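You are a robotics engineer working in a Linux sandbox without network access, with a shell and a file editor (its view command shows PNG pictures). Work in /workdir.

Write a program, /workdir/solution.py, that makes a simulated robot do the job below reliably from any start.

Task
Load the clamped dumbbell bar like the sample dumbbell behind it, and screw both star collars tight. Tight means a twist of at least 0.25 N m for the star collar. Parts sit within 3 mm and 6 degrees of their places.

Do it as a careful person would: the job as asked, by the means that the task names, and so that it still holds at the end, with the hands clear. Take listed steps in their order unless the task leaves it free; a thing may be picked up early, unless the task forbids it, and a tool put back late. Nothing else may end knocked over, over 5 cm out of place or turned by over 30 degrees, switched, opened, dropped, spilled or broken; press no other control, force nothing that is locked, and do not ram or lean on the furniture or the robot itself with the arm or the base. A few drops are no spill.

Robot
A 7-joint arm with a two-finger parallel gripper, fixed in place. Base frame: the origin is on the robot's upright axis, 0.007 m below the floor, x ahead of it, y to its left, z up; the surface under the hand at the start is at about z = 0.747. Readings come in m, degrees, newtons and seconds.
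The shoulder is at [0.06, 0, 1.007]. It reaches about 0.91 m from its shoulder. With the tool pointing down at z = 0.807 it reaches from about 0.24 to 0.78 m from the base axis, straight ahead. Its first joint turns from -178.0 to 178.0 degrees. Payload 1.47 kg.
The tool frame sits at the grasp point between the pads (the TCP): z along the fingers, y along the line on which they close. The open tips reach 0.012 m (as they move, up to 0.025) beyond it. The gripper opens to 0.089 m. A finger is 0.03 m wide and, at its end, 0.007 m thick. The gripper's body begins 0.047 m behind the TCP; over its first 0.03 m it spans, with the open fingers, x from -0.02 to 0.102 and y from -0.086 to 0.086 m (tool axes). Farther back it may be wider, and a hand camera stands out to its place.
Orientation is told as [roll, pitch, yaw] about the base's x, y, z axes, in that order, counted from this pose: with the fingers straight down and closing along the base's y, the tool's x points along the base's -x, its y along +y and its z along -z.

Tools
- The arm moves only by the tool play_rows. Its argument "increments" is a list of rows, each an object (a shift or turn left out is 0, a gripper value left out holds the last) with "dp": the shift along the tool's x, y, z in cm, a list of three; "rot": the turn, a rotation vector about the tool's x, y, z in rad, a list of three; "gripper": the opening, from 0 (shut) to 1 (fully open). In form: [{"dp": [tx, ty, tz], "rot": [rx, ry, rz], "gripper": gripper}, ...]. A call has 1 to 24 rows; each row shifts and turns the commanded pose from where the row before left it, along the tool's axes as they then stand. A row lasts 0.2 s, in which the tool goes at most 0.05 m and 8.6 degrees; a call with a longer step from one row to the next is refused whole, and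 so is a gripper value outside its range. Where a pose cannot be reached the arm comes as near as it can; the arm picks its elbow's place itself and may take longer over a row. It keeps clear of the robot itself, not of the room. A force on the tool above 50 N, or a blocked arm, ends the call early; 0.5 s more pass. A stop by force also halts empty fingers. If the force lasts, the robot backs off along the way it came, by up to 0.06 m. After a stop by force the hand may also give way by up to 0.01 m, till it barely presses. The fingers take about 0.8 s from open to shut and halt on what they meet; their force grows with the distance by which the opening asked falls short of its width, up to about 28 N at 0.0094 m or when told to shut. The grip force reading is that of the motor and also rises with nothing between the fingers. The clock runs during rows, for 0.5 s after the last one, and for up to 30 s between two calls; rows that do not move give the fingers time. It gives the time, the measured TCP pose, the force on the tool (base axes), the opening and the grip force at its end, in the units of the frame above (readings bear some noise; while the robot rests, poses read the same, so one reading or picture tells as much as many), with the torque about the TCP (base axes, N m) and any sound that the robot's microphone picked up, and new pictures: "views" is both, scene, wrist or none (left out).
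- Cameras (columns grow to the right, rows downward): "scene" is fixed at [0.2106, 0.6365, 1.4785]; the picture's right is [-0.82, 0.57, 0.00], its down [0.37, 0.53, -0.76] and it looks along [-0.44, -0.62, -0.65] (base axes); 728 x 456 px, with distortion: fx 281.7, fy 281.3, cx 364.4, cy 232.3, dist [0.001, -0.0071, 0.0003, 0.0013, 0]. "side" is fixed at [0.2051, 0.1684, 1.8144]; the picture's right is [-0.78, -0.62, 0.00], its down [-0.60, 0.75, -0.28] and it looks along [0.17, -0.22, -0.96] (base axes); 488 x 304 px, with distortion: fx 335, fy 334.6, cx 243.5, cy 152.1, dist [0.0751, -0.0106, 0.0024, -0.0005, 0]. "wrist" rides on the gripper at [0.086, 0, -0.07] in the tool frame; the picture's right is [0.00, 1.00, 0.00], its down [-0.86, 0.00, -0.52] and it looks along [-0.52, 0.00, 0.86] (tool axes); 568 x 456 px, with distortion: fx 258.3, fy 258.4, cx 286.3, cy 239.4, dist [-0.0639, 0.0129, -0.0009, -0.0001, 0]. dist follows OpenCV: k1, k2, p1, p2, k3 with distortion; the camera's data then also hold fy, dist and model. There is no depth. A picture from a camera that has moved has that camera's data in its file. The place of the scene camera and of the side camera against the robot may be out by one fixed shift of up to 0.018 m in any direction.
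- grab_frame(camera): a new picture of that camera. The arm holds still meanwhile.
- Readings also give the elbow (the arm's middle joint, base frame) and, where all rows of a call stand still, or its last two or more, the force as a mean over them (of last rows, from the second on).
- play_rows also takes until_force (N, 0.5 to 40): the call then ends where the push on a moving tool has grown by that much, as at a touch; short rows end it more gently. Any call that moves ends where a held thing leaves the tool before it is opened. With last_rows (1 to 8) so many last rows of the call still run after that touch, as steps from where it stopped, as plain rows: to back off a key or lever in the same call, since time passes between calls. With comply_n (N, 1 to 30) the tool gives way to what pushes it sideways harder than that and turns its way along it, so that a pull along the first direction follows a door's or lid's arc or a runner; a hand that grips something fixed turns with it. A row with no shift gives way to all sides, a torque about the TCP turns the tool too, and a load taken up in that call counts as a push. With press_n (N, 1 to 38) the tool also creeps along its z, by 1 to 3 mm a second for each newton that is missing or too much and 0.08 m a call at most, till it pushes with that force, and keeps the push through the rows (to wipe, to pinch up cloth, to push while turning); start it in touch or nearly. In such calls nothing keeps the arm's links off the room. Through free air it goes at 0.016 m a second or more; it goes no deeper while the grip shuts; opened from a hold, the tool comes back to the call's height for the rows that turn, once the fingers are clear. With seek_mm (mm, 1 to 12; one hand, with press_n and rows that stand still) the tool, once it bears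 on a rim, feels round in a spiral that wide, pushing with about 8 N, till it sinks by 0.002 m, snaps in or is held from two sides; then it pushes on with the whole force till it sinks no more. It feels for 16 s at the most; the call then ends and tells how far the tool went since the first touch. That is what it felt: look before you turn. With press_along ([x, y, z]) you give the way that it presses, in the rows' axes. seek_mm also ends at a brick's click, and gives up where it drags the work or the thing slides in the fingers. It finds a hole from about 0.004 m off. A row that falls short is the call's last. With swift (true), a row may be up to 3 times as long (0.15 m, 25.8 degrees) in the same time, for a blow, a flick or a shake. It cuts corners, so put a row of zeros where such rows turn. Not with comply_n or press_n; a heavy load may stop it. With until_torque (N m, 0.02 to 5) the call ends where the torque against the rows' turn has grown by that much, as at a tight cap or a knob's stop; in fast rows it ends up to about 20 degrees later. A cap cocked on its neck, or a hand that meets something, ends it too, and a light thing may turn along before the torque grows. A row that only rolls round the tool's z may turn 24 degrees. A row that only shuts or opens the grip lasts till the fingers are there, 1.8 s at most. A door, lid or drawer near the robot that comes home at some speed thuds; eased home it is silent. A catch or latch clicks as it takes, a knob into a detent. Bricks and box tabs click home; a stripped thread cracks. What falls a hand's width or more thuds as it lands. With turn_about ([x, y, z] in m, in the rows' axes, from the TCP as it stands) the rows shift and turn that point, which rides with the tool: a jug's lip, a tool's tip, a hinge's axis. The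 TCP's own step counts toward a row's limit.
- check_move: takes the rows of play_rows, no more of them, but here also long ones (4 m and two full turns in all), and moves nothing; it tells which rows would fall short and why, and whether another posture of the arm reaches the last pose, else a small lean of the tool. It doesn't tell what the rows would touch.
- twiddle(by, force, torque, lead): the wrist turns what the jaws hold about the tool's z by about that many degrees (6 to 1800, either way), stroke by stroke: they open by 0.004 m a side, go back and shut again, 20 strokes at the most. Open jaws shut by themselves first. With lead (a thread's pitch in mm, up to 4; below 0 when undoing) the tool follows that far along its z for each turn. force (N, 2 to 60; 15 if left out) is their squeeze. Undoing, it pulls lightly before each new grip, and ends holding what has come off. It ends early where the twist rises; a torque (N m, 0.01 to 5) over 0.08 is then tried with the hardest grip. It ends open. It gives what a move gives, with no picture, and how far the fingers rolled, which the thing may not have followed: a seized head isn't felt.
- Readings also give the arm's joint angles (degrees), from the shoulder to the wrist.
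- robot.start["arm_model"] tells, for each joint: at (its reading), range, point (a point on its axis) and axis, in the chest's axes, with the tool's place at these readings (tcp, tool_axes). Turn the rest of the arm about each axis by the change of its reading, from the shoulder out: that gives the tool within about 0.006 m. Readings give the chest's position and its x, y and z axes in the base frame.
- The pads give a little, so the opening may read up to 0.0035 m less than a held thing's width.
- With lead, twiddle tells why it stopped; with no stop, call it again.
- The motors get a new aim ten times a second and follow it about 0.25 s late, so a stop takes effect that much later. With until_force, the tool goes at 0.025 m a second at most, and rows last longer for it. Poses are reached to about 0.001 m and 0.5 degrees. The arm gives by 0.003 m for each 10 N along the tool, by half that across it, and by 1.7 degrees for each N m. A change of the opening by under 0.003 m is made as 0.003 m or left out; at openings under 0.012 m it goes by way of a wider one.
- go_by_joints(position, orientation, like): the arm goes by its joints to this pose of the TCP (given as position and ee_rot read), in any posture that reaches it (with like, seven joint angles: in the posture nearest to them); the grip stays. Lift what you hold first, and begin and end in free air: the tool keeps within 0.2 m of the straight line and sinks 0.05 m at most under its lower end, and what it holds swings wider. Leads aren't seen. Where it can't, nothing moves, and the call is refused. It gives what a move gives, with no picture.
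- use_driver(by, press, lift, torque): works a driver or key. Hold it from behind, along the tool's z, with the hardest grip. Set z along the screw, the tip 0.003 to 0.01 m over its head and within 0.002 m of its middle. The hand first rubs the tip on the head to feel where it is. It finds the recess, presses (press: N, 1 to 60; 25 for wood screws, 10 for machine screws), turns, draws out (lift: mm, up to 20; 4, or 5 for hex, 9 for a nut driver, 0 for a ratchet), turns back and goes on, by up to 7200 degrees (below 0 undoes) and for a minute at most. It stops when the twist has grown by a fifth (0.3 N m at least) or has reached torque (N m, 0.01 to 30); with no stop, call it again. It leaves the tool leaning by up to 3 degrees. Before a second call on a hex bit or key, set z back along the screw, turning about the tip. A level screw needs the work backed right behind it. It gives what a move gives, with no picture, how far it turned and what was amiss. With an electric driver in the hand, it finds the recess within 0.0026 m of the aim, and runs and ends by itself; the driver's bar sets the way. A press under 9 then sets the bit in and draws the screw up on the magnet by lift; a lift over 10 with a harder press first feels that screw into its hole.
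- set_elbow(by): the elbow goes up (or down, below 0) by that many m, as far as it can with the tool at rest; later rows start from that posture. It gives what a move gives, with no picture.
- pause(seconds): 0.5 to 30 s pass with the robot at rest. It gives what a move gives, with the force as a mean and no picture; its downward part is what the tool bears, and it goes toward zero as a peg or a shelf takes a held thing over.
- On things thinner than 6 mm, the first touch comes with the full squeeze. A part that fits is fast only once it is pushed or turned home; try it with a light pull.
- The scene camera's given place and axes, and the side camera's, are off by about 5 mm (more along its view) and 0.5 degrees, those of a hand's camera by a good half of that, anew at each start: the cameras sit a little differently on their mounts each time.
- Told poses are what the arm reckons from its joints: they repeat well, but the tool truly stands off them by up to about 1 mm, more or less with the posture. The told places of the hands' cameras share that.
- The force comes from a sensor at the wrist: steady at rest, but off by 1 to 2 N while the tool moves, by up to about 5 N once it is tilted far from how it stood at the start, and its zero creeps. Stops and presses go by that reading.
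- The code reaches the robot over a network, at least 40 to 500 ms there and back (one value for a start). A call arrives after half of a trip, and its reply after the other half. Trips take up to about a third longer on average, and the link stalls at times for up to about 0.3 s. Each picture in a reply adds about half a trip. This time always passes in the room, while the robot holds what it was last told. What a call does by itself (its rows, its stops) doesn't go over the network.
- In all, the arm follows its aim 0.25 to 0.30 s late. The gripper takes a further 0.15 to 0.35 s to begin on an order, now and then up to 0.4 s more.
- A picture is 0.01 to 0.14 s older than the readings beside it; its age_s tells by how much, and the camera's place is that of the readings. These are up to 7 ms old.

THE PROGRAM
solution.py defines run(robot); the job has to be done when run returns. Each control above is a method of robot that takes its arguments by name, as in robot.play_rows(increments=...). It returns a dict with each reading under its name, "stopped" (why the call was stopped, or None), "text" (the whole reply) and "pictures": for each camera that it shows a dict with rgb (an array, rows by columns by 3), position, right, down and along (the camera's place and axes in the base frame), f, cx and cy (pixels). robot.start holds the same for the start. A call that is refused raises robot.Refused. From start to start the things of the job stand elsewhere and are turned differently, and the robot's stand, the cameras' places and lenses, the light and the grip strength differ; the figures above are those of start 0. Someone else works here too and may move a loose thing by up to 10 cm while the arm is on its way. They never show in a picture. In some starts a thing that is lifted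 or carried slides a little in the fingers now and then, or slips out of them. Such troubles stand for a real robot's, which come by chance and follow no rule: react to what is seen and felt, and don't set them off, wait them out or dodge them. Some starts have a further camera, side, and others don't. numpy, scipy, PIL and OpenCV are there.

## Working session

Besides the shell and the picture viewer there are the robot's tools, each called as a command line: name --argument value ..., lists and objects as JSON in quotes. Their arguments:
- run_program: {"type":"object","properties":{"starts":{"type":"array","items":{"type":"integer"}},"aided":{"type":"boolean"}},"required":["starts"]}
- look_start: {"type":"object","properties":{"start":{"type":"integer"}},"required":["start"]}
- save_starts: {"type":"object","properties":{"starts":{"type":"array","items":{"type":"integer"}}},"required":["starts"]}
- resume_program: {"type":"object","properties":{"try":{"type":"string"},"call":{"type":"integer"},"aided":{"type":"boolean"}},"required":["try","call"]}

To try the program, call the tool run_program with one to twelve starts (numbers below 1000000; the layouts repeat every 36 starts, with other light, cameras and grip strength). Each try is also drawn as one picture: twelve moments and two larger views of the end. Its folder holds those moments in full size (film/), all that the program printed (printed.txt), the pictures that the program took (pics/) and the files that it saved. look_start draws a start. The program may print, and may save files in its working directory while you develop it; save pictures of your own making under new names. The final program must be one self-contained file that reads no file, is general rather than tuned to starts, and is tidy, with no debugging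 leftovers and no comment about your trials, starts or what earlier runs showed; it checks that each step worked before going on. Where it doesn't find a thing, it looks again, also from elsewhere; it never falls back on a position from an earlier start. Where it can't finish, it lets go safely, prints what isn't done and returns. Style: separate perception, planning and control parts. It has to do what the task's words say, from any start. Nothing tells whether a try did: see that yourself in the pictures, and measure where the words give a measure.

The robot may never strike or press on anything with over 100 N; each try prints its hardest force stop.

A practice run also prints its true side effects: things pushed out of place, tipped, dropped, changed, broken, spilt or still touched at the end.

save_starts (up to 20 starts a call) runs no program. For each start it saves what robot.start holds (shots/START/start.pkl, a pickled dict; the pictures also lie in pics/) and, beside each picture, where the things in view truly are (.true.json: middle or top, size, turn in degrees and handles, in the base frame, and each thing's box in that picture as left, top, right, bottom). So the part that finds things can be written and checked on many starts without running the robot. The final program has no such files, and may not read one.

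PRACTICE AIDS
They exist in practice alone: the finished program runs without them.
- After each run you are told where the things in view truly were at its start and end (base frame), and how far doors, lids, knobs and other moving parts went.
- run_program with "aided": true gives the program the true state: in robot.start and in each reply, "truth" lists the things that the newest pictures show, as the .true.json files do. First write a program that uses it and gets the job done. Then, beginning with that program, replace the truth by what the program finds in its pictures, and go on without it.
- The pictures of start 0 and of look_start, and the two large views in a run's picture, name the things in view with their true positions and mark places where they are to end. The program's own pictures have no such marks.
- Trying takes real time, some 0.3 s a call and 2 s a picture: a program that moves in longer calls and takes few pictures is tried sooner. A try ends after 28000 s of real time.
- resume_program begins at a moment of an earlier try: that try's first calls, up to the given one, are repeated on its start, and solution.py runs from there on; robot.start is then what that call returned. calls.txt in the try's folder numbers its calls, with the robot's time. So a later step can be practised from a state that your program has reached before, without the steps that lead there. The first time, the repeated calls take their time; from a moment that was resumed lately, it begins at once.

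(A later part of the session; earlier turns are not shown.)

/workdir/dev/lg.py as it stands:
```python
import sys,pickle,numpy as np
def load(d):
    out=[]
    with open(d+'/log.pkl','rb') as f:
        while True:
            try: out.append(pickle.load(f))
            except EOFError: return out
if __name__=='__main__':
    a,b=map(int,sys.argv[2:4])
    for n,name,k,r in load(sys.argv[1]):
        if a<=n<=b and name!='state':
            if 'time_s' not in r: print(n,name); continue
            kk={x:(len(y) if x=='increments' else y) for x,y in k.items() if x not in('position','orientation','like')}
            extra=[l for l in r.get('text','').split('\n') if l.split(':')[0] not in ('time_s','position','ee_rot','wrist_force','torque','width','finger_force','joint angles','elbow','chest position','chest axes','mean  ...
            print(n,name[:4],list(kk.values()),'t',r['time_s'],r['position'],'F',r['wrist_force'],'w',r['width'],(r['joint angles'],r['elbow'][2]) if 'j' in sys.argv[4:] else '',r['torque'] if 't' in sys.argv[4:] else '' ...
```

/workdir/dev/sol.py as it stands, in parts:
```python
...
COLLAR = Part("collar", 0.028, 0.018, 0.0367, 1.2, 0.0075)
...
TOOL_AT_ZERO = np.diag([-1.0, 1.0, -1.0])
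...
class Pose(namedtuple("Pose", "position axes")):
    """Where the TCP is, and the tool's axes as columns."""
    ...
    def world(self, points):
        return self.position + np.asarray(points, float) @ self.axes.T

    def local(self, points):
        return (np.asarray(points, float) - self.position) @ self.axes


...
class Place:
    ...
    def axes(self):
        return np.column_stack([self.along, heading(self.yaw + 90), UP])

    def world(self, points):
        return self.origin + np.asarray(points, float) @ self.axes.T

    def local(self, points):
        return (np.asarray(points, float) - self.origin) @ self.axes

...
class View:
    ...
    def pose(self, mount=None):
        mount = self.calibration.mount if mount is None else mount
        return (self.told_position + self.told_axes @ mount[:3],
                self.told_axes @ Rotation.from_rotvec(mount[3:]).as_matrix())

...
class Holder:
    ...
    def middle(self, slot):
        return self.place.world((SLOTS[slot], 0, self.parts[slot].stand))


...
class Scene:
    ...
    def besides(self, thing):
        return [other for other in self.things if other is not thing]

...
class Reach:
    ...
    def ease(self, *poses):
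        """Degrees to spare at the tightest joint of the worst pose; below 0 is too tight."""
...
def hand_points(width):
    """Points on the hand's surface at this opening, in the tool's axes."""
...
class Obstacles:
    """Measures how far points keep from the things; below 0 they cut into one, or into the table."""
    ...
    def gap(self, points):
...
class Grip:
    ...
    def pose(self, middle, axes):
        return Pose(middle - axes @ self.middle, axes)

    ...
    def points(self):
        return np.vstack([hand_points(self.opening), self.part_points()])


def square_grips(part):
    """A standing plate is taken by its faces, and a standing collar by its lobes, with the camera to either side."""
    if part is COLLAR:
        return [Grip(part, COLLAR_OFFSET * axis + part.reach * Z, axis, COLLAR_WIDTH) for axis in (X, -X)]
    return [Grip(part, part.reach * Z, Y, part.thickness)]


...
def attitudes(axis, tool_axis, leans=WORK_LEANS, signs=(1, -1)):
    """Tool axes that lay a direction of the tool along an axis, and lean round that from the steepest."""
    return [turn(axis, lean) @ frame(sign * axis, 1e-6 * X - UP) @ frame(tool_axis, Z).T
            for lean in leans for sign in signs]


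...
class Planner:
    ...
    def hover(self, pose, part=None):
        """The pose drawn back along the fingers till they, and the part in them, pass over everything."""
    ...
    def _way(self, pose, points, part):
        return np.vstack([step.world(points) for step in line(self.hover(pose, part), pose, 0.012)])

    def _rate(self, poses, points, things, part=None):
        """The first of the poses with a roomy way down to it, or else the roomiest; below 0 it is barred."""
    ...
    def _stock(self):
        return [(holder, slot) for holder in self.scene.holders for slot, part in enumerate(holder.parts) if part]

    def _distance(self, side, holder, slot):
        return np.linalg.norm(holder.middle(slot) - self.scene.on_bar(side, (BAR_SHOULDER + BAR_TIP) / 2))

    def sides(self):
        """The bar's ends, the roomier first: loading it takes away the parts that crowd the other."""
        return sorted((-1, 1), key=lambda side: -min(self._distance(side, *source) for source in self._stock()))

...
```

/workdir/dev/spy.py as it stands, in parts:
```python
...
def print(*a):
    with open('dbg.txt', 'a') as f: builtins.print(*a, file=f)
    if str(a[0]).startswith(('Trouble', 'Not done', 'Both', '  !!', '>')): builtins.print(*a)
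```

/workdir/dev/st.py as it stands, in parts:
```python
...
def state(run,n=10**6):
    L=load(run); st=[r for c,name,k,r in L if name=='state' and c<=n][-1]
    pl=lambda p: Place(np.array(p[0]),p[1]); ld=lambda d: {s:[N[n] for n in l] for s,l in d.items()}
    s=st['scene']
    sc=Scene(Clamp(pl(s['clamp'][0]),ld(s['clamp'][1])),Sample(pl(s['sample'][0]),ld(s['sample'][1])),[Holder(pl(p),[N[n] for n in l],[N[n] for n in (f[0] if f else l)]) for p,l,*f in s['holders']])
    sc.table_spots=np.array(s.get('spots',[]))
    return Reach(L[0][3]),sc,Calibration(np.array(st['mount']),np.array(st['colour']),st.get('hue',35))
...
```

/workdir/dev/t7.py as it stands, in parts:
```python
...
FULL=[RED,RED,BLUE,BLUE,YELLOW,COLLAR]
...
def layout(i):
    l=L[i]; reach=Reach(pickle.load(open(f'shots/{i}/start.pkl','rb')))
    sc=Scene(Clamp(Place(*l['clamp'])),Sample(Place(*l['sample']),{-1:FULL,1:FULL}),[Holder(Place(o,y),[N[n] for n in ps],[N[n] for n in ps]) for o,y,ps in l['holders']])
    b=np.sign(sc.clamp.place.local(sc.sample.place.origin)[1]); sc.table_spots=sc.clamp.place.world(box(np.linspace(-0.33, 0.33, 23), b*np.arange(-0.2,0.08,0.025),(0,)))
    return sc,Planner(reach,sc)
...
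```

```bash
cd /workdir && cat > tmp/a.py <<'E'
from t7 import *
np.set_printoptions(suppress=True,linewidth=200,precision=3)
for i in range(36):
    sc,P=layout(i); sides=P.sides(); out=[]
    for h,slot in P._stock():
        if h.parts[slot] is not COLLAR: continue
        loc=sc.clamp.place.local(h.middle(slot)); rs=[]
        for loads in ([],[sides[0]],sides):
            sc.clamp.loads={s:(FULL[:-1] if s in loads else []) for s in (-1,1)}
            rr=[]
            for g in square_grips(COLLAR):
                poses = [g.pose(h.middle(slot), axes) for axes in attitudes(h.place.along, g.axis)]
                things = [*sc.besides(h), replace(h, parts=[None]*6)]
                rr.append(P._rate(poses, g.points(), things, g.part)[0])
            rs.append('%.1f/%.1f'%tuple(np.minimum(rr,1)))
        if any(r!='1.0/1.0' for r in rs) and min(map(float,rs[-1].split('/')))<0.5: out.append(f'{np.round(1000*loc[:2])} d={1000*P._distance(sides[1],h,slot):.0f} {rs}')
    print(i,sides,out,flush=True)
E
dev/py tmp/a.py
```

```text
0 [1, -1] []
1 [-1, 1] []
2 [-1, 1] []
3 [-1, 1] ["[143.  99.] d=120 ['0.7/0.7', '0.7/0.7', '0.3/0.3']"]
4 [1, -1] ["[-118.  115.] d=129 ['0.7/0.7', '0.7/0.7', '0.3/0.3']"]
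5 [-1, 1] []
6 [-1, 1] ["[276.  20.] d=180 ['0.3/0.3', '0.3/0.3', '0.3/0.3']"]
7 [-1, 1] []
8 [1, -1] []
9 [1, -1] []
10 [-1, 1] []
11 [1, -1] []
12 [1, -1] []
13 [1, -1] []
14 [-1, 1] []
15 [1, -1] []
16 [1, -1] []
17 [1, -1] []
18 [1, -1] ["[-111.  102.] d=118 ['0.7/0.7', '0.7/0.7', '-0.5/-0.5']"]
19 [-1, 1] []
20 [-1, 1] []
21 [1, -1] []
22 [-1, 1] []
23 [-1, 1] []
24 [1, -1] []
25 [1, -1] ["[-125.  106.] d=122 ['0.7/0.7', '0.7/0.7', '0.3/0.3']"]
26 [1, -1] []
27 [1, -1] []
28 [-1, 1] []
29 [-1, 1] []
30 [1, -1] []
31 [-1, 1] ["[-96. 122.] d=245 ['0.7/0.7', '0.3/0.3', '0.3/0.3']"]
32 [-1, 1] ["[173.  76.] d=116 ['0.3/0.3', '0.3/0.3', '0.3/0.3']"]
33 [1, -1] []
34 [-1, 1] []
35 [-1, 1] []
```

```bash
cd /workdir && grep -n "==\|stroke\|Trouble" runs/031_start147/dbg.txt | sed -n '14,200p' | tail -42| cut -c1-120; dev/py dev/lg.py runs/031_start147 618 645 j t| cut -c1-260
```

```text
106:  stroke w=55.2 lean 44 left 4.2 twist -0.07 [-1.1 -0.4  2.2] -17.3
107:  stroke w=50.1 lean 44 left 3.5 twist -0.03 [-0.3  0.2  1.9] -16.1
108:  stroke w=55.7 lean 44 left 2.8 twist -0.07 [ 2.1 -4.3  0.6] -16.0
109:  stroke w=55.2 lean 44 left 2.2 twist -0.10 [ 2.2 -7.4  0.8] -17.2
110:  stroke w=50.1 lean 44 left 1.5 twist -0.10 [ 0.2 -2.1  1. ] -16.4
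111:  stroke w=55.2 lean 44 left 0.8 twist -0.06 [-0.3 -3.5  0.8] -15.2
112:  stroke w=55.2 lean 44 left 0.2 twist -0.04 [ 1.7 -6.2  0.6] -17.8
119:  stroke w=50.4 lean 15 left 0.0 twist 0.73 [ 2.9 -7.6 -0.5] 16.4
121:== t=1156 call 516 tightening a collar (-1,)
122:  stroke w=55.7 lean 10 left 16.3 twist 0.12 [ 1.4 -7.1 -1.1] 4.2
123:  stroke w=49.6 lean 10 left 15.6 twist 0.11 [-2.9 -5.2 -1.6] 5.3
124:  stroke w=55.7 lean 10 left 15.0 twist 0.13 [-2.3 -2.8 -1.3] 6.8
125:  stroke w=52.9 lean 10 left 14.4 twist 0.07 [-0.9 -5.9 -1.7] 5.9
126:  stroke w=54.0 lean 10 left 13.7 twist 0.16 [-2.9 -6.6 -1.1] 7.2
127:  stroke w=55.7 lean 10 left 13.1 twist 0.06 [ 0.2 -5.5 -1.3] 8.5
128:  stroke w=50.1 lean 10 left 12.5 twist 0.13 [ 0.4 -5.6 -1.1] 9.6
129:  stroke w=55.7 lean 10 left 11.8 twist 0.12 [-0.8 -5.1 -1.2] 10.7
130:  stroke w=53.5 lean 10 left 11.2 twist 0.04 [-1.4 -4.4  1.3] 11.7
131:  stroke w=53.5 lean 10 left 10.6 twist 0.10 [ 0.  -6.  -1.5] 12.9
132:  stroke w=55.7 lean 10 left 9.9 twist 0.06 [ 1.4 -4.8 -1.2] 13.8
133:  stroke w=50.1 lean 10 left 9.3 twist 0.07 [-0.4 -7.  -1.7] 14.6
134:  stroke w=55.7 lean 10 left 8.7 twist 0.07 [ 0.4 -7.2 -1.3] 15.6
135:  stroke w=53.2 lean 10 left 8.0 twist 0.09 [-0.2 -6.3  0.2] 16.3
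136:  stroke w=53.5 lean 10 left 7.4 twist 0.10 [-0.4 -7.5 -1.2] 17.1
137:  stroke w=55.7 lean 10 left 6.8 twist 0.05 [-2.  -5.  -1.6] 17.9
138:  stroke w=50.1 lean 10 left 6.1 twist 0.08 [ 1.2 -6.8 -1.4] 18.9
139:  stroke w=55.7 lean 10 left 5.5 twist 0.09 [-0.3 -6.7 -1.1] 19.5
140:  stroke w=54.0 lean 10 left 4.9 twist 0.06 [-0.9 -3.6  0.3] 20.2
141:  stroke w=50.1 lean 10 left 4.2 twist 0.03 [-1.1 -6.  -1.2] 20.9
142:  stroke w=55.7 lean 10 left 3.6 twist 0.05 [ 0.4 -6.9 -1.5] 21.5
143:  stroke w=53.5 lean 10 left 3.0 twist 0.10 [-0.8 -3.9  0.8] 22.1
144:  stroke w=53.5 lean 10 left 2.3 twist 0.12 [-0.1 -6.4 -1.3] 22.7
145:  stroke w=55.7 lean 10 left 1.7 twist 0.15 [-0.6 -6.8 -1. ] 23.2
146:  stroke w=50.1 lean 10 left 1.1 twist -0.11 [ 0.3 -0.2 -1.3] 23.2
147:  stroke w=55.7 lean 10 left 0.4 twist -0.07 [ 1.1  3.9 -1.4] 23.5
148:  stroke w=50.1 lean 10 left 0.0 twist -0.10 [ 0.3  6.3 -1.1] 23.8
149:  stroke w=55.7 lean 10 left 0.0 twist -0.04 [-1.2  5.6 -1.3] 24.1
150:  stroke w=50.1 lean 10 left 0.0 twist -0.05 [-0.8  6.8 -2.8] 24.4
167:  stroke w=55.7 lean 18 left 0.0 twist 0.17 [  1.1 -44.9  -6.6] 20.3
168:Trouble in tightening a collar: a pose is out of reach.
169:== t=1490 call 644 tightening a collar (-1,)
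181:  stroke w=50.1 lean -18 left 0.0 twist 0.58 [ 3.3 -1.  -0.8] 6.0
618 play [1] t 1440.1 [0.4404, 0.5358, 0.8483] F [-1.1, -1.6, -0.3] w 0.0501 ([32.6, 32.0, 22.3, 107.3, -31.6, 17.1, -67.5], 1.23) [-0.04, 0.19, 0.09] 
619 play [24, np.float64(0.31977227617376364)] t 1445.5 [0.442, 0.5384, 0.8493] F [-2.3, -3.7, -2.7] w 0.0501 ([38.5, 49.4, 26.5, 67.7, -21.1, 69.3, -79.7], 1.162) [-0.11, 0.06, 0.01] 
620 play [7, np.float64(0.31977227617376364)] t 1447.5 [0.4425, 0.5394, 0.8489] F [-3.3, -6.0, -2.8] w 0.0501 ([45.3, 62.2, 24.4, 42.2, -20.5, 89.2, -83.0], 1.102) [-0.15, 0.03, 0.05] 
621 play [11] t 1451.5 [0.4412, 0.5371, 0.8516] F [0.2, 1.2, -0.3] w 0.0644 ([32.4, 32.0, 22.8, 106.8, -31.6, 17.9, -67.3], 1.2301) [-0.14, 0.03, 0.0] 
622 play [1] t 1453.3 [0.4398, 0.5356, 0.8497] F [-1.7, -1.1, -0.1] w 0.0557 ([32.5, 31.9, 22.6, 107.2, -31.8, 17.7, -67.1], 1.23) [-0.15, -0.02, -0.09] 
623 play [24, np.float64(0.330371870355735)] t 1458.7 [0.4418, 0.5386, 0.8507] F [-3.0, -5.4, -1.2] w 0.0557 ([38.4, 49.3, 26.7, 67.8, -21.3, 69.3, -79.3], 1.1629) [0.12, -0.2, 0.01] 
624 play [7, np.float64(0.330371870355735)] t 1460.7 [0.4424, 0.5399, 0.851] F [-6.2, -11.2, -1.1] w 0.0557 ([45.0, 61.4, 24.8, 43.4, -20.7, 88.4, -82.7], 1.1049) [0.2, -0.2, 0.27] 
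625 play [3] t 1461.9 [0.4425, 0.54, 0.8508] F [-6.2, -10.2, -1.2] w 0.0557 ([46.0, 63.4, 24.5, 39.4, -20.7, 90.9, -83.4], 1.095) [0.21, -0.2, 0.16] 
626 play [3] t 1463.1 [0.4425, 0.5401, 0.8508] F [-6.1, -10.3, -1.2] w 0.0557 ([46.8, 64.8, 24.1, 36.7, -20.8, 92.5, -83.7], 1.088) [0.12, -0.14, 0.09] 
627 play [3] t 1464.3 [0.4426, 0.5401, 0.8506] F [-5.8, -9.8, -1.2] w 0.0557 ([47.8, 67.1, 23.8, 32.1, -20.6, 95.1, -84.4], 1.0771) [0.21, -0.16, 0.29] 
628 play [3] t 1465.5 [0.4426, 0.5401, 0.8506] F [-4.6, -8.5, -1.3] w 0.0557 ([49.8, 70.1, 21.6, 25.8, -19.4, 98.1, -85.6], 1.0609) [-0.28, 0.25, 0.05] 
629 play [3] t 1466.7 [0.4426, 0.5401, 0.8507] F [-1.7, -3.5, -1.3] w 0.0557 ([49.9, 70.2, 21.5, 25.6, -19.4, 98.2, -85.6], 1.0598) [0.21, -0.21, 0.1] 
630 play [3] t 1467.9 [0.4426, 0.5401, 0.8508] F [3.8, 5.2, -1.5] w 0.0557 ([51.0, 72.7, 20.9, 20.5, -19.1, 100.5, -86.3], 1.047) [-0.01, 0.1, 0.06] 
631 play [3] t 1469.3 [0.4425, 0.5401, 0.8508] F [5.2, 8.0, -1.5] w 0.0557 ([51.1, 72.6, 20.9, 20.7, -19.2, 100.4, -86.2], 1.048) [-0.39, 0.16, 0.09] 
632 play [3] t 1470.7 [0.4425, 0.5401, 0.8508] F [8.6, 13.9, -1.6] w 0.0557 ([51.3, 73.3, 20.9, 19.4, -19.3, 101.0, -86.3], 1.0438) [-0.36, 0.16, 0.07] 
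633 play [3] t 1472.2 [0.4425, 0.5401, 0.8508] F [8.3, 13.6, -1.4] w 0.0557 ([51.3, 73.3, 20.9, 19.4, -19.3, 101.0, -86.3], 1.0438) [-0.16, -0.08, 0.06] 
634 play [3] t 1473.3 [0.4425, 0.5401, 0.8509] F [12.6, 17.1, -2.7] w 0.0557 ([51.0, 72.5, 21.0, 20.9, -19.2, 100.4, -86.1], 1.0481) [0.09, -0.06, 0.06] 
635 play [3] t 1474.5 [0.4425, 0.5401, 0.8509] F [13.8, 18.9, -2.9] w 0.0557 ([51.0, 72.5, 21.0, 20.9, -19.2, 100.4, -86.1], 1.0491) [0.06, -0.05, 0.07] 
636 play [3] t 1476.0 [0.4424, 0.5401, 0.8509] F [20.0, 29.3, -4.7] w 0.0557 ([50.1, 70.2, 20.7, 25.3, -18.6, 98.5, -85.4], 1.0601) [0.02, -0.09, 0.06] 
637 play [3] t 1477.4 [0.4423, 0.5401, 0.8509] F [20.7, 30.3, -5.3] w 0.0557 ([50.1, 70.2, 20.7, 25.3, -18.6, 98.5, -85.3], 1.0601) [0.12, -0.12, -0.02] 
638 play [3] t 1478.6 [0.4422, 0.5401, 0.851] F [25.3, 37.6, -6.7] w 0.0557 ([51.1, 72.5, 20.3, 20.7, -18.5, 100.6, -85.7], 1.048) [0.08, -0.12, -0.02] 
639 play [3] t 1479.8 [0.4422, 0.5401, 0.851] F [25.5, 37.2, -6.8] w 0.0557 ([51.1, 72.4, 20.3, 21.0, -18.5, 100.5, -85.7], 1.0491) [0.08, -0.05, -0.18] 
640 play [3] t 1481.0 [0.4422, 0.5401, 0.851] F [25.2, 37.1, -6.5] w 0.0557 ([51.1, 72.4, 20.3, 20.9, -18.5, 100.5, -85.7], 1.0491) [0.05, -0.07, -0.13] 
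641 play [12] t 1483.9 [0.4373, 0.5382, 0.8521] F [4.3, 12.8, -2.5] w 0.0664 ([56.8, 84.0, 29.4, -2.6, -29.5, 108.3, -89.1], 0.992) [0.05, 0.02, -0.02] ['out of reach, approached as far as the arm can: row 3 (row 3: joint 4 at its end (1 is at the shoulder); s
642 play [1] t 1485.9 [0.4378, 0.5391, 0.8519] F [-0.1, 0.7, -1.4] w 0.072 ([56.7, 83.9, 29.4, -2.5, -29.4, 107.9, -89.0], 0.992) [-0.14, 0.02, 0.04] 
643 play [6] t 1486.8 [0.4382, 0.5375, 0.8684] F [0.0, 0.6, -1.0] w 0.072 ([56.8, 82.9, 29.2, -3.4, -29.3, 109.1, -89.4], 0.9981) [-0.1, 0.03, 0.03] ['out of reach, approached as far as the arm can: row 1 (row 1: joint 4 at its end (1 is at the shoulder); shor
644 play [13, 12] t 1490.0 [0.4387, 0.5366, 0.9341] F [0.3, 0.4, -1.7] w 0.072 ([51.6, 69.0, 29.7, 13.8, -27.3, 107.8, -85.9], 1.069) [-0.11, 0.08, 0.02] 
645 play [18] t 1495.7 [0.3123, 0.7261, 0.9782] F [0.1, 1.3, 0.0] w 0.0888 ([32.5, 66.6, 81.7, 73.2, -98.3, 66.6, 59.3], 1.1162) [-0.16, 0.03, -0.03] 
```

```bash
cd /workdir && cat > tmp/a.py <<'E'
from t7 import *
np.set_printoptions(suppress=True,linewidth=200,precision=3)
for i,x in ((3,143),(4,-118),(6,276),(25,-125),(31,-96),(32,173),(18,-111)):
    sc,P=layout(i); sides=P.sides(); out=[]
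    for h,slot in P._stock():
        loc=sc.clamp.place.local(h.middle(slot)); rs=[]
        if h.parts[slot] is not COLLAR or abs(1000*loc[0]-x)>2: continue
        sc.clamp.loads={s:FULL[:-1] for s in (-1,1)}
        print(i,[p.name[0] for p in h.parts],np.round(h.place.yaw-sc.clamp.place.yaw))
        for g in square_grips(COLLAR):
          for sg in (1,-1):
            o=[]
            for lean in (0,3,-3,6,-6,12,-12):
                ax,=attitudes(h.place.along,g.axis,[lean],[sg]); pose=g.pose(h.middle(slot),ax)
                way=P._way(pose,g.points(),g.part)
                o.append('%d:%.0f/%.1f/%.1f'%(lean,P.reach.ease(pose,P.hover(pose,g.part)),1000*Obstacles(sc.besides(h)).gap(way),1000*Obstacles([replace(h,parts=[None]*6)]).gap(way)))
            print('   ',g.axis[0],sg,'  '.join(o))
E
dev/py tmp/a.py; cat src/b_percept.py | sed -n 1,145p
```

```text
3 ['b', 'y', 'r', 'c', 'b', 'r'] -17.0
    1.0 1 0:35/-2.5/5.4  3:29/-3.0/3.7  -3:35/0.3/3.7  6:21/-2.6/2.1  -6:32/2.8/2.1  12:-2/-4.5/-0.2  -12:25/7.0/-0.2
    1.0 -1 0:31/1.5/5.4  3:24/0.2/3.7  -3:28/2.3/3.7  6:16/-1.5/2.1  -6:26/3.4/2.1  12:-90/-5.1/-0.2  -12:18/7.3/-0.2
    -1.0 1 0:32/-2.5/5.4  3:29/-3.0/3.7  -3:29/0.3/3.7  6:21/-3.2/2.1  -6:27/2.8/2.1  12:-2/-3.1/-0.2  -12:19/7.0/-0.2
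    -1.0 -1 0:31/1.5/5.4  3:24/0.2/3.7  -3:37/2.3/3.7  6:16/-3.4/2.1  -6:33/3.4/2.1  12:-90/-4.3/-0.2  -12:27/7.3/-0.2
4 ['y', 'r', 'b', 'c', 'r', 'b'] 26.0
    1.0 1 0:21/0.5/5.4  3:25/-1.5/3.7  -3:16/2.6/3.7  6:29/-4.4/2.1  -6:12/5.0/2.1  12:37/-5.4/-0.2  -12:4/9.3/-0.2
    1.0 -1 0:20/1.3/5.4  3:24/-1.6/3.7  -3:16/3.5/3.7  6:29/-2.7/2.1  -6:12/5.7/2.1  12:37/-5.4/-0.2  -12:3/9.9/-0.2
    -1.0 1 0:21/0.5/5.4  3:25/-1.5/3.7  -3:16/2.6/3.7  6:29/-4.4/2.1  -6:12/5.0/2.1  12:37/-5.4/-0.2  -12:4/9.3/-0.2
    -1.0 -1 0:20/1.3/5.4  3:24/-1.6/3.7  -3:16/3.5/3.7  6:29/-2.7/2.1  -6:12/5.7/2.1  12:37/-5.4/-0.2  -12:3/9.9/-0.2
6 ['b', 'y', 'r', 'c', 'b', 'r'] -18.0
    1.0 1 0:-90/20.0/5.4  3:-90/20.0/3.7  -3:-4/20.0/3.7  6:-90/20.0/2.2  -6:10/20.0/2.2  12:-90/20.0/-0.2  -12:25/20.0/-0.2
    1.0 -1 0:-90/20.0/5.4  3:-90/20.0/3.7  -3:-90/20.0/3.7  6:-90/20.0/2.2  -6:1/20.0/2.2  12:-90/18.0/-0.2  -12:20/20.0/-0.2
    -1.0 1 0:-90/11.3/5.4  3:-90/7.8/3.7  -3:-4/14.9/3.7  6:-90/5.5/2.2  -6:10/18.5/2.2  12:-90/2.8/-0.2  -12:24/20.0/-0.2
    -1.0 -1 0:-90/20.0/5.4  3:-90/20.0/3.7  -3:-90/20.0/3.7  6:-90/20.0/2.2  -6:1/20.0/2.2  12:-90/20.0/-0.2  -12:20/20.0/-0.2
25 ['y', 'r', 'b', 'c', 'r', 'b'] 13.0
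    1.0 1 0:22/-1.7/5.4  3:27/-3.4/3.7  -3:18/1.1/3.7  6:31/-4.5/2.1  -6:13/3.7/2.1  12:40/-5.5/-0.2  -12:4/8.0/-0.2
    1.0 -1 0:22/-2.1/5.4  3:27/-1.6/3.7  -3:18/-2.9/3.7  6:31/-3.8/2.1  -6:13/-1.7/2.1  12:40/-5.4/-0.2  -12:3/2.6/-0.2
    -1.0 1 0:22/-1.7/5.4  3:27/-3.4/3.7  -3:18/1.1/3.7  6:31/-4.5/2.1  -6:13/3.7/2.1  12:40/-4.2/-0.2  -12:4/8.0/-0.2
    -1.0 -1 0:22/-2.1/5.4  3:27/-1.6/3.7  -3:18/-2.9/3.7  6:31/-2.9/2.1  -6:13/-1.7/2.1  12:40/-5.0/-0.2  -12:3/2.6/-0.2
31 ['y', 'r', 'b', 'c', 'r', 'b'] 2.0
    1.0 1 0:18/2.5/5.4  3:23/-0.7/3.7  -3:14/5.1/3.7  6:27/-2.1/2.1  -6:9/7.7/2.1  12:36/-2.1/-0.2  -12:-0/12.1/-0.2
    1.0 -1 0:18/2.4/5.4  3:23/-0.8/3.7  -3:14/5.4/3.7  6:27/-4.1/2.1  -6:9/7.9/2.1  12:36/-5.5/-0.2  -12:-0/12.0/-0.2
    -1.0 1 0:18/2.5/5.4  3:23/-0.7/3.7  -3:14/5.1/3.7  6:27/-2.1/2.1  -6:9/7.7/2.1  12:36/-3.8/-0.2  -12:-0/12.1/-0.2
    -1.0 -1 0:18/2.4/5.4  3:23/-0.8/3.7  -3:14/5.4/3.7  6:27/-4.1/2.1  -6:9/7.9/2.1  12:36/-5.5/-0.2  -12:-0/12.0/-0.2
32 ['b', 'y', 'r', 'c', 'b', 'r'] -25.0
    1.0 1 0:30/-1.2/5.4  3:34/-2.7/3.7  -3:27/0.3/3.7  6:37/-5.5/2.1  -6:24/2.3/2.1  12:38/-12.2/-0.2  -12:19/5.2/-0.2
    1.0 -1 0:26/-2.5/5.4  3:28/-4.4/3.7  -3:23/0.2/3.7  6:30/-6.0/2.1  -6:19/2.6/2.1  12:34/-11.4/-0.2  -12:9/6.8/-0.2
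    -1.0 1 0:27/-1.2/5.4  3:29/-2.7/3.7  -3:24/0.3/3.7  6:32/-5.5/2.1  -6:20/2.3/2.1  12:35/-12.2/-0.2  -12:10/5.2/-0.2
    -1.0 -1 0:31/-2.5/5.4  3:35/-4.4/3.7  -3:28/0.2/3.7  6:38/-6.0/2.1  -6:25/2.6/2.1  12:34/-11.4/-0.2  -12:20/6.8/-0.2
18 ['y', 'r', 'b', 'c', 'r', 'b'] 14.0
    1.0 1 0:20/-4.3/5.4  3:24/-4.1/3.7  -3:16/-3.3/3.7  6:29/-4.6/2.1  -6:12/-4.1/2.1  12:37/-5.3/-0.2  -12:4/-4.1/-0.2
    1.0 -1 0:20/-4.5/5.4  3:24/-5.5/3.7  -3:15/-5.2/3.7  6:28/-5.4/2.1  -6:11/-5.4/2.1  12:37/-5.5/-0.2  -12:3/-4.4/-0.2
    -1.0 1 0:20/-4.3/5.4  3:24/-4.1/3.7  -3:16/-3.3/3.7  6:29/-4.6/2.1  -6:12/-4.1/2.1  12:37/-5.4/-0.2  -12:4/-4.1/-0.2
    -1.0 -1 0:20/-4.5/5.4  3:24/-5.5/3.7  -3:15/-5.2/3.7  6:28/-5.4/2.1  -6:11/-5.4/2.1  12:36/-5.5/-0.2  -12:3/-4.4/-0.2

# ======================================================================================
# Perception
# ======================================================================================

def ramp(values, low, high):
    return np.clip((values - low) / (high - low), 0, 1)


def hull(pixels):
    """Indices of the corners of the outline round these pixels."""
    return cv2.convexHull(pixels.astype(np.float32), returnPoints=False).ravel()


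def paint(image, pixels, value):
    outline = np.clip(pixels[hull(pixels)], -4000, 4000)
    cv2.fillConvexPoly(image, np.round(outline * 16).astype(np.int32), value, shift=4)


def sample(image, pixels):
    return map_coordinates(image, [pixels[..., 1], pixels[..., 0]], order=1, cval=0.0)


@dataclass
class Calibration:
    """What has been learnt about the wrist camera: its error on the mount and how it shows table and wood."""
    mount: np.ndarray = field(default_factory=lambda: np.zeros(6))
    table_colour: np.ndarray = field(default_factory=lambda: np.ones(3))
    wood_hue: float = 33.0


class View:
    """An undistorted wrist picture with its camera's pose and a 0..1 map for each colour."""

    def __init__(self, picture, width, calibration):
        self.calibration = calibration
        self.focal = np.array([picture["f"], picture.get("fy", picture["f"])])
        self.middle = np.array([picture["cx"], picture["cy"]])
        matrix = np.vstack([np.c_[np.diag(self.focal), self.middle], [0, 0, 1]])
        self.rgb = cv2.undistort(np.asarray(picture["rgb"], np.float32), matrix,
                                 np.asarray(picture.get("dist", np.zeros(5)), float))
        self.told_position = np.asarray(picture["position"], float)
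        self.told_axes = np.column_stack([picture["right"], picture["down"], picture["along"]])
        self.clear = self._clear_of_hand(width)
        self.sort_colours()

    def _clear_of_hand(self, width):
        sin, cos = np.sin(np.radians(CAMERA_PITCH)), np.cos(np.radians(CAMERA_PITCH))
        camera_axes = np.array([[0, 1, 0], [-cos, 0, -sin], [-sin, 0, cos]]).T
        solids = [box(*ranges) for ranges in finger_blocks(width)] + [box((-0.02, 0.03), (-0.06, 0.06), (-0.047,))]
        clear = np.zeros(self.rgb.shape[:2], np.float32)
        clear[3:-3, 3:-3] = 1
        for solid in solids:
            seen = (solid - CAMERA_IN_TOOL) @ camera_axes
            paint(clear, self.middle + self.focal * seen[:, :2] / seen[:, 2:], 0)
        return cv2.erode(clear, np.ones((9, 9), np.uint8))

    def sort_colours(self):
        """Split the picture by hue, with the table counted as grey."""
        r, g, b = cv2.split(cv2.GaussianBlur(self.rgb, (0, 0), 0.7) / self.calibration.table_colour.astype(np.float32))
        total = r + g + b + 25
        redness, yellowness, warmth = (r - g) / total, (g - b) / total, (r - b) / total
        self.tint = {"red": redness - 0.7 * np.maximum(yellowness, 0), "yellow": yellowness,
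                     "blue": -warmth, "wood": warmth}
        red = ramp(self.tint["red"], 0.15, 0.25)
        self.hue = np.degrees(np.arctan2(yellowness, redness))
        yellow = ramp(yellowness, 0.08, 0.13) * ramp(self.hue - self.calibration.wood_hue, 7, 12)
        blue = ramp(-warmth, 0.09, 0.17)
        plate = np.minimum(red + blue, 1)
        wood = ramp(warmth, 0.06, 0.11) * (1 - plate)
        self.colour = {"red": red, "yellow": yellow, "blue": blue, "plate": plate, "wood": wood, "any": plate + wood}

    def pose(self, mount=None):
        mount = self.calibration.mount if mount is None else mount
        return (self.told_position + self.told_axes @ mount[:3],
                self.told_axes @ Rotation.from_rotvec(mount[3:]).as_matrix())

    def project(self, points, mount=None):
        position, axes = self.pose(mount)
        seen = (points - position) @ axes
        return self.middle + self.focal * seen[..., :2] / np.maximum(seen[..., 2:], 1e-3)

    def ray(self, pixels):
        return np.c_[(pixels - self.middle) / self.focal, np.ones(len(pixels))] @ self.pose()[1].T


class Search:
    """Slides and turns a pattern of coloured points over a square patch of the table."""

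    def __init__(self, views, middle, half, cell):
        self.views, self.cell, self.table_z = views, cell, middle[2]
        self.margin = int(0.18 / cell)
        steps = np.arange(-int(half / cell) - self.margin, int(half / cell) + self.margin + 1) * cell
        self.x, self.y = np.meshgrid(middle[0] + steps, middle[1] + steps, indexing="ij")
        self.size = len(steps) - 2 * self.margin
        self.layers = {}

    def _layer(self, colour, level):
        if (colour, level) not in self.layers:
            points = np.dstack([self.x, self.y, np.full_like(self.x, self.table_z + level * self.cell)])
            votes, seen = 0.0, 0.0
            for view in self.views:
                pixels = view.project(points).astype(np.float32)
                clear = cv2.remap(view.clear, pixels, None, cv2.INTER_LINEAR)
                votes = votes + clear * cv2.remap(view.colour[colour], pixels, None, cv2.INTER_LINEAR)
                seen = seen + clear
            self.layers[colour, level] = (votes + 0.003) / (seen + 0.01)
        return self.layers[colour, level]

    def share(self, colour, points, yaw):
        """For each cell, the share of the points that show this colour if the thing stands there."""
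        cells = np.round(Place(np.zeros(3), yaw).world(points) / self.cell).astype(int)
        total = np.zeros((self.size, self.size), np.float32)
        for i, j, level in cells + (self.margin, self.margin, 0):
            total += self._layer(colour, level)[i:i + self.size, j:j + self.size]
        return total / len(cells)

    def best(self, pattern, yaws, count=1, apart=0.12):
        """The best places, with their scores; pattern(search, yaw) scores all cells."""
        scores = np.array([pattern(self, yaw) for yaw in yaws])
        top, which = scores.max(0), scores.argmax(0)
        inner = slice(self.margin, -self.margin)
        x, y = self.x[inner, inner], self.y[inner, inner]
        found = []
        for _ in range(count):
            cell = np.unravel_index(top.argmax(), top.shape)
            found.append((float(top[cell]), Place(np.array([x[cell], y[cell], self.table_z]), yaws[which[cell]])))
            top[np.hypot(x - x[cell], y - y[cell]) < apart] = -np.inf
        return found


def rim_of_rectangle(half_x, half_y, height, count=5):
    steps = np.linspace(-1, 1, count)
    return np.vstack([box(steps * half_x, (-half_y, half_y), (height,)),
                      box((-half_x, half_x), steps[1:-1] * half_y, (height,))])


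def clamp_pattern(search, yaw):
    foot_x, foot_y, foot_z = CLAMP_FOOT
    head_x, head_y, head_z = CLAMP_HEAD
    bar = box((-0.055, -0.045, -0.035, 0.035, 0.045, 0.055), (-0.007, 0.007), (BAR_HEIGHT,))
    return (0.6 * search.share("blue", rim_of_rectangle(foot_x - 0.004, foot_y - 0.004, foot_z), yaw)
            + 0.4 * search.share("blue", rim_of_rectangle(head_x - 0.005, head_y - 0.005, head_z, 4), yaw)
            - 0.7 * search.share("blue", rim_of_rectangle(foot_x + 0.008, foot_y + 0.008, foot_z), yaw)
            - 0.3 * search.share("blue", bar, yaw))
```

```bash
cd /workdir && dev/py dev/lg.py runs/031_start150 372 381 j | cut -c1-300; cat > dev/gap.py <<'E'
# gap.py RUN CALL_OF_STATE CALL : which thing is nearest to the hand
from st import *
R=sys.argv[1]; c0,c=map(int,sys.argv[2:4])
reach,sc,cal=state(R,c0)
r={c:(name,k,r) for c,name,k,r in load(R) if name!='state'}[c][2]
p=Pose(np.array(r['position']),Rotation.from_euler("xyz", r["ee_rot"], degrees=True).as_matrix() @ TOOL_AT_ZERO)
print('TCP in clamp',sc.clamp.place.local(p.position),r['ee_rot'],'F',r['wrist_force'],'T',r['torque'])
F=p.axes.T@r['wrist_force']; T=p.axes.T@r['torque']; print('tool F',F,'T',T,'line',np.cross(F,T)/max(F@F,1e-6))
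H=hand_points(r['width'])
for t in sc.things:
    O=Obstacles([t]); gs=np.array([O.gap(p.world(h[None])) for h in H[H[:,2]>-0.17]]); i=gs.argmin()
    print(type(t).__name__, getattr(t,'parts',None) and [x and x.name[0] for x in t.parts], 'gap %.1f'%(1000*gs[i]), 'at', H[H[:,2]>-0.17][i], 'tcp local', t.place.local(p.position))
E
dev/py dev/gap.py runs/031_start150 371 378; grep -A22 "call 381" runs/031_start150/dbg.txt
```

```text
372 play [24] t 856.4 [0.4723, 0.5279, 0.917] F [-0.1, -0.3, -0.4] w 0.018 ([34.4, 45.8, 30.5, 64.2, -22.9, 73.7, -63.1], 1.179)  
373 play [12] t 859.5 [0.4544, 0.5353, 0.9167] F [-0.1, -0.2, -0.6] w 0.018 ([31.2, 49.7, 41.2, 61.6, -30.9, 78.7, -129.1], 1.1659)  
374 go_b [] t 861.2 [0.4531, 0.5343, 0.9165] F [0.1, -0.7, -0.9] w 0.018 ([52.5, 42.5, 2.1, 64.3, -1.7, 73.1, -142.4], 1.188)  
375 play [3] t 862.5 [0.453, 0.5343, 0.9161] F [0.0, -0.7, -0.9] w 0.018 ([52.4, 42.5, 2.3, 64.3, -1.8, 73.1, -142.4], 1.188)  
376 grab_frame
377 play [5] t 864.6 [0.4531, 0.5343, 0.9161] F [-0.2, -0.6, -0.6] w 0.018 ([52.1, 42.6, 2.5, 64.1, -1.5, 73.3, -142.6], 1.1871)  
378 play [22, 6] t 869.8 [0.4536, 0.5349, 0.8215] F [-0.2, -0.3, 0.0] w 0.018 ([51.2, 47.5, 3.6, 71.6, -2.7, 61.1, -142.0], 1.1661)  ["stopped in row 22: the force on the tool changed by as much as was asked; the commanded pose now lies on the row's line, as far along as the tool got"]
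379 play [1] t 871.3 [0.4533, 0.5347, 0.8214] F [-0.1, -0.6, -0.7] w 0.024 ([51.2, 47.4, 3.6, 71.8, -2.7, 61.0, -141.9], 1.167)  
380 play [7] t 873.5 [0.4534, 0.5344, 0.9163] F [0.0, -0.4, -0.5] w 0.024 ([50.6, 42.7, 4.9, 64.0, -3.2, 73.4, -141.8], 1.1871)  
381 play [1, 12] t 874.4 [0.4534, 0.5344, 0.9161] F [-0.1, -0.5, -0.5] w 0.024 ([50.6, 42.7, 4.9, 64.0, -3.2, 73.4, -141.8], 1.1871)  
TCP in clamp [0.192 0.047 0.089] [0.2, 0.2, 16.9] F [-0.2, -0.3, 0.0] T [0.04, -0.03, -0.01]
tool F [ 0.279 -0.229  0.   ] T [-0.03 -0.04  0.01] line [-0.017 -0.021 -0.139]
Clamp None gap 20.0 at [-0.055 -0.065 -0.16 ] tcp local [0.192 0.047 0.089]
Sample None gap 20.0 at [-0.055 -0.065 -0.16 ] tcp local [0.143 0.275 0.089]
Holder [None, None, None, None, None, None] gap 20.0 at [-0.055 -0.065 -0.16 ] tcp local [ 0.263 -0.236  0.089]
Holder [None, 'y', None, 'c', None, None] gap 4.7 at [ 0.005 -0.009  0.025] tcp local [-0.066 -0.     0.089]
== t=874 call 381 putting on a yellow part (1,)
  again Sample 0.99 [ 0.1 -0.2  0. ] 0.0
  again Holder 0.95 [-0.1 -0.6  0. ] -0.0
  again Holder 0.93 [ 0.3 -0.5  0. ] 0.1
  spot 0.60 [453. 530. 772.]
  spot 0.60 [451. 528. 772.]
  stray yellow 0.48 0.47 [450.8 530.5 768.8] [ 0.3  -0.94 -0.16]
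  rescue [ 0.  0. 42.] [0. 1. 0.] w=8.0
  took w=8.0 [-0.65 -0.59 -1.69]
  reached 128.5 of 128.0 [ 0.   0.  42.8] [-0.2  2.8 -1.8]
  short -0.1
== t=994 call 432 putting on a collar part (1,)
  room Holder [-0.0122 -0.0229  0.    ]
  again Holder 0.93 [-0.4 -0.1  0. ] -0.1
  slid w=58.8 [ 0.6  0.7 -0.2] [-0.0109 -0.023   0.0006]
  slid w=58.8 [ 1.3 -1.1 -0.7] [-0.0121 -0.0233  0.0008]
  again Holder 0.11 [-5.5  5.2  0. ] 3.0
  again Holder 0.91 [-18.4  18.    0. ] 0.1
  confirm 0.82 [-0.2  0.7  0. ] -0.0
  took w=50.0 [-0.57 -0.79 -1.94]
  reached 136.6 of 131.0 [8.  0.  7.5] [ 1.2 -0.   1.4]
    give [0.  0.2 1. ]
  reached 136.6 of 131.0 [ 8.  -0.4  9.5] [ 0.7 -0.3  1.6]
```

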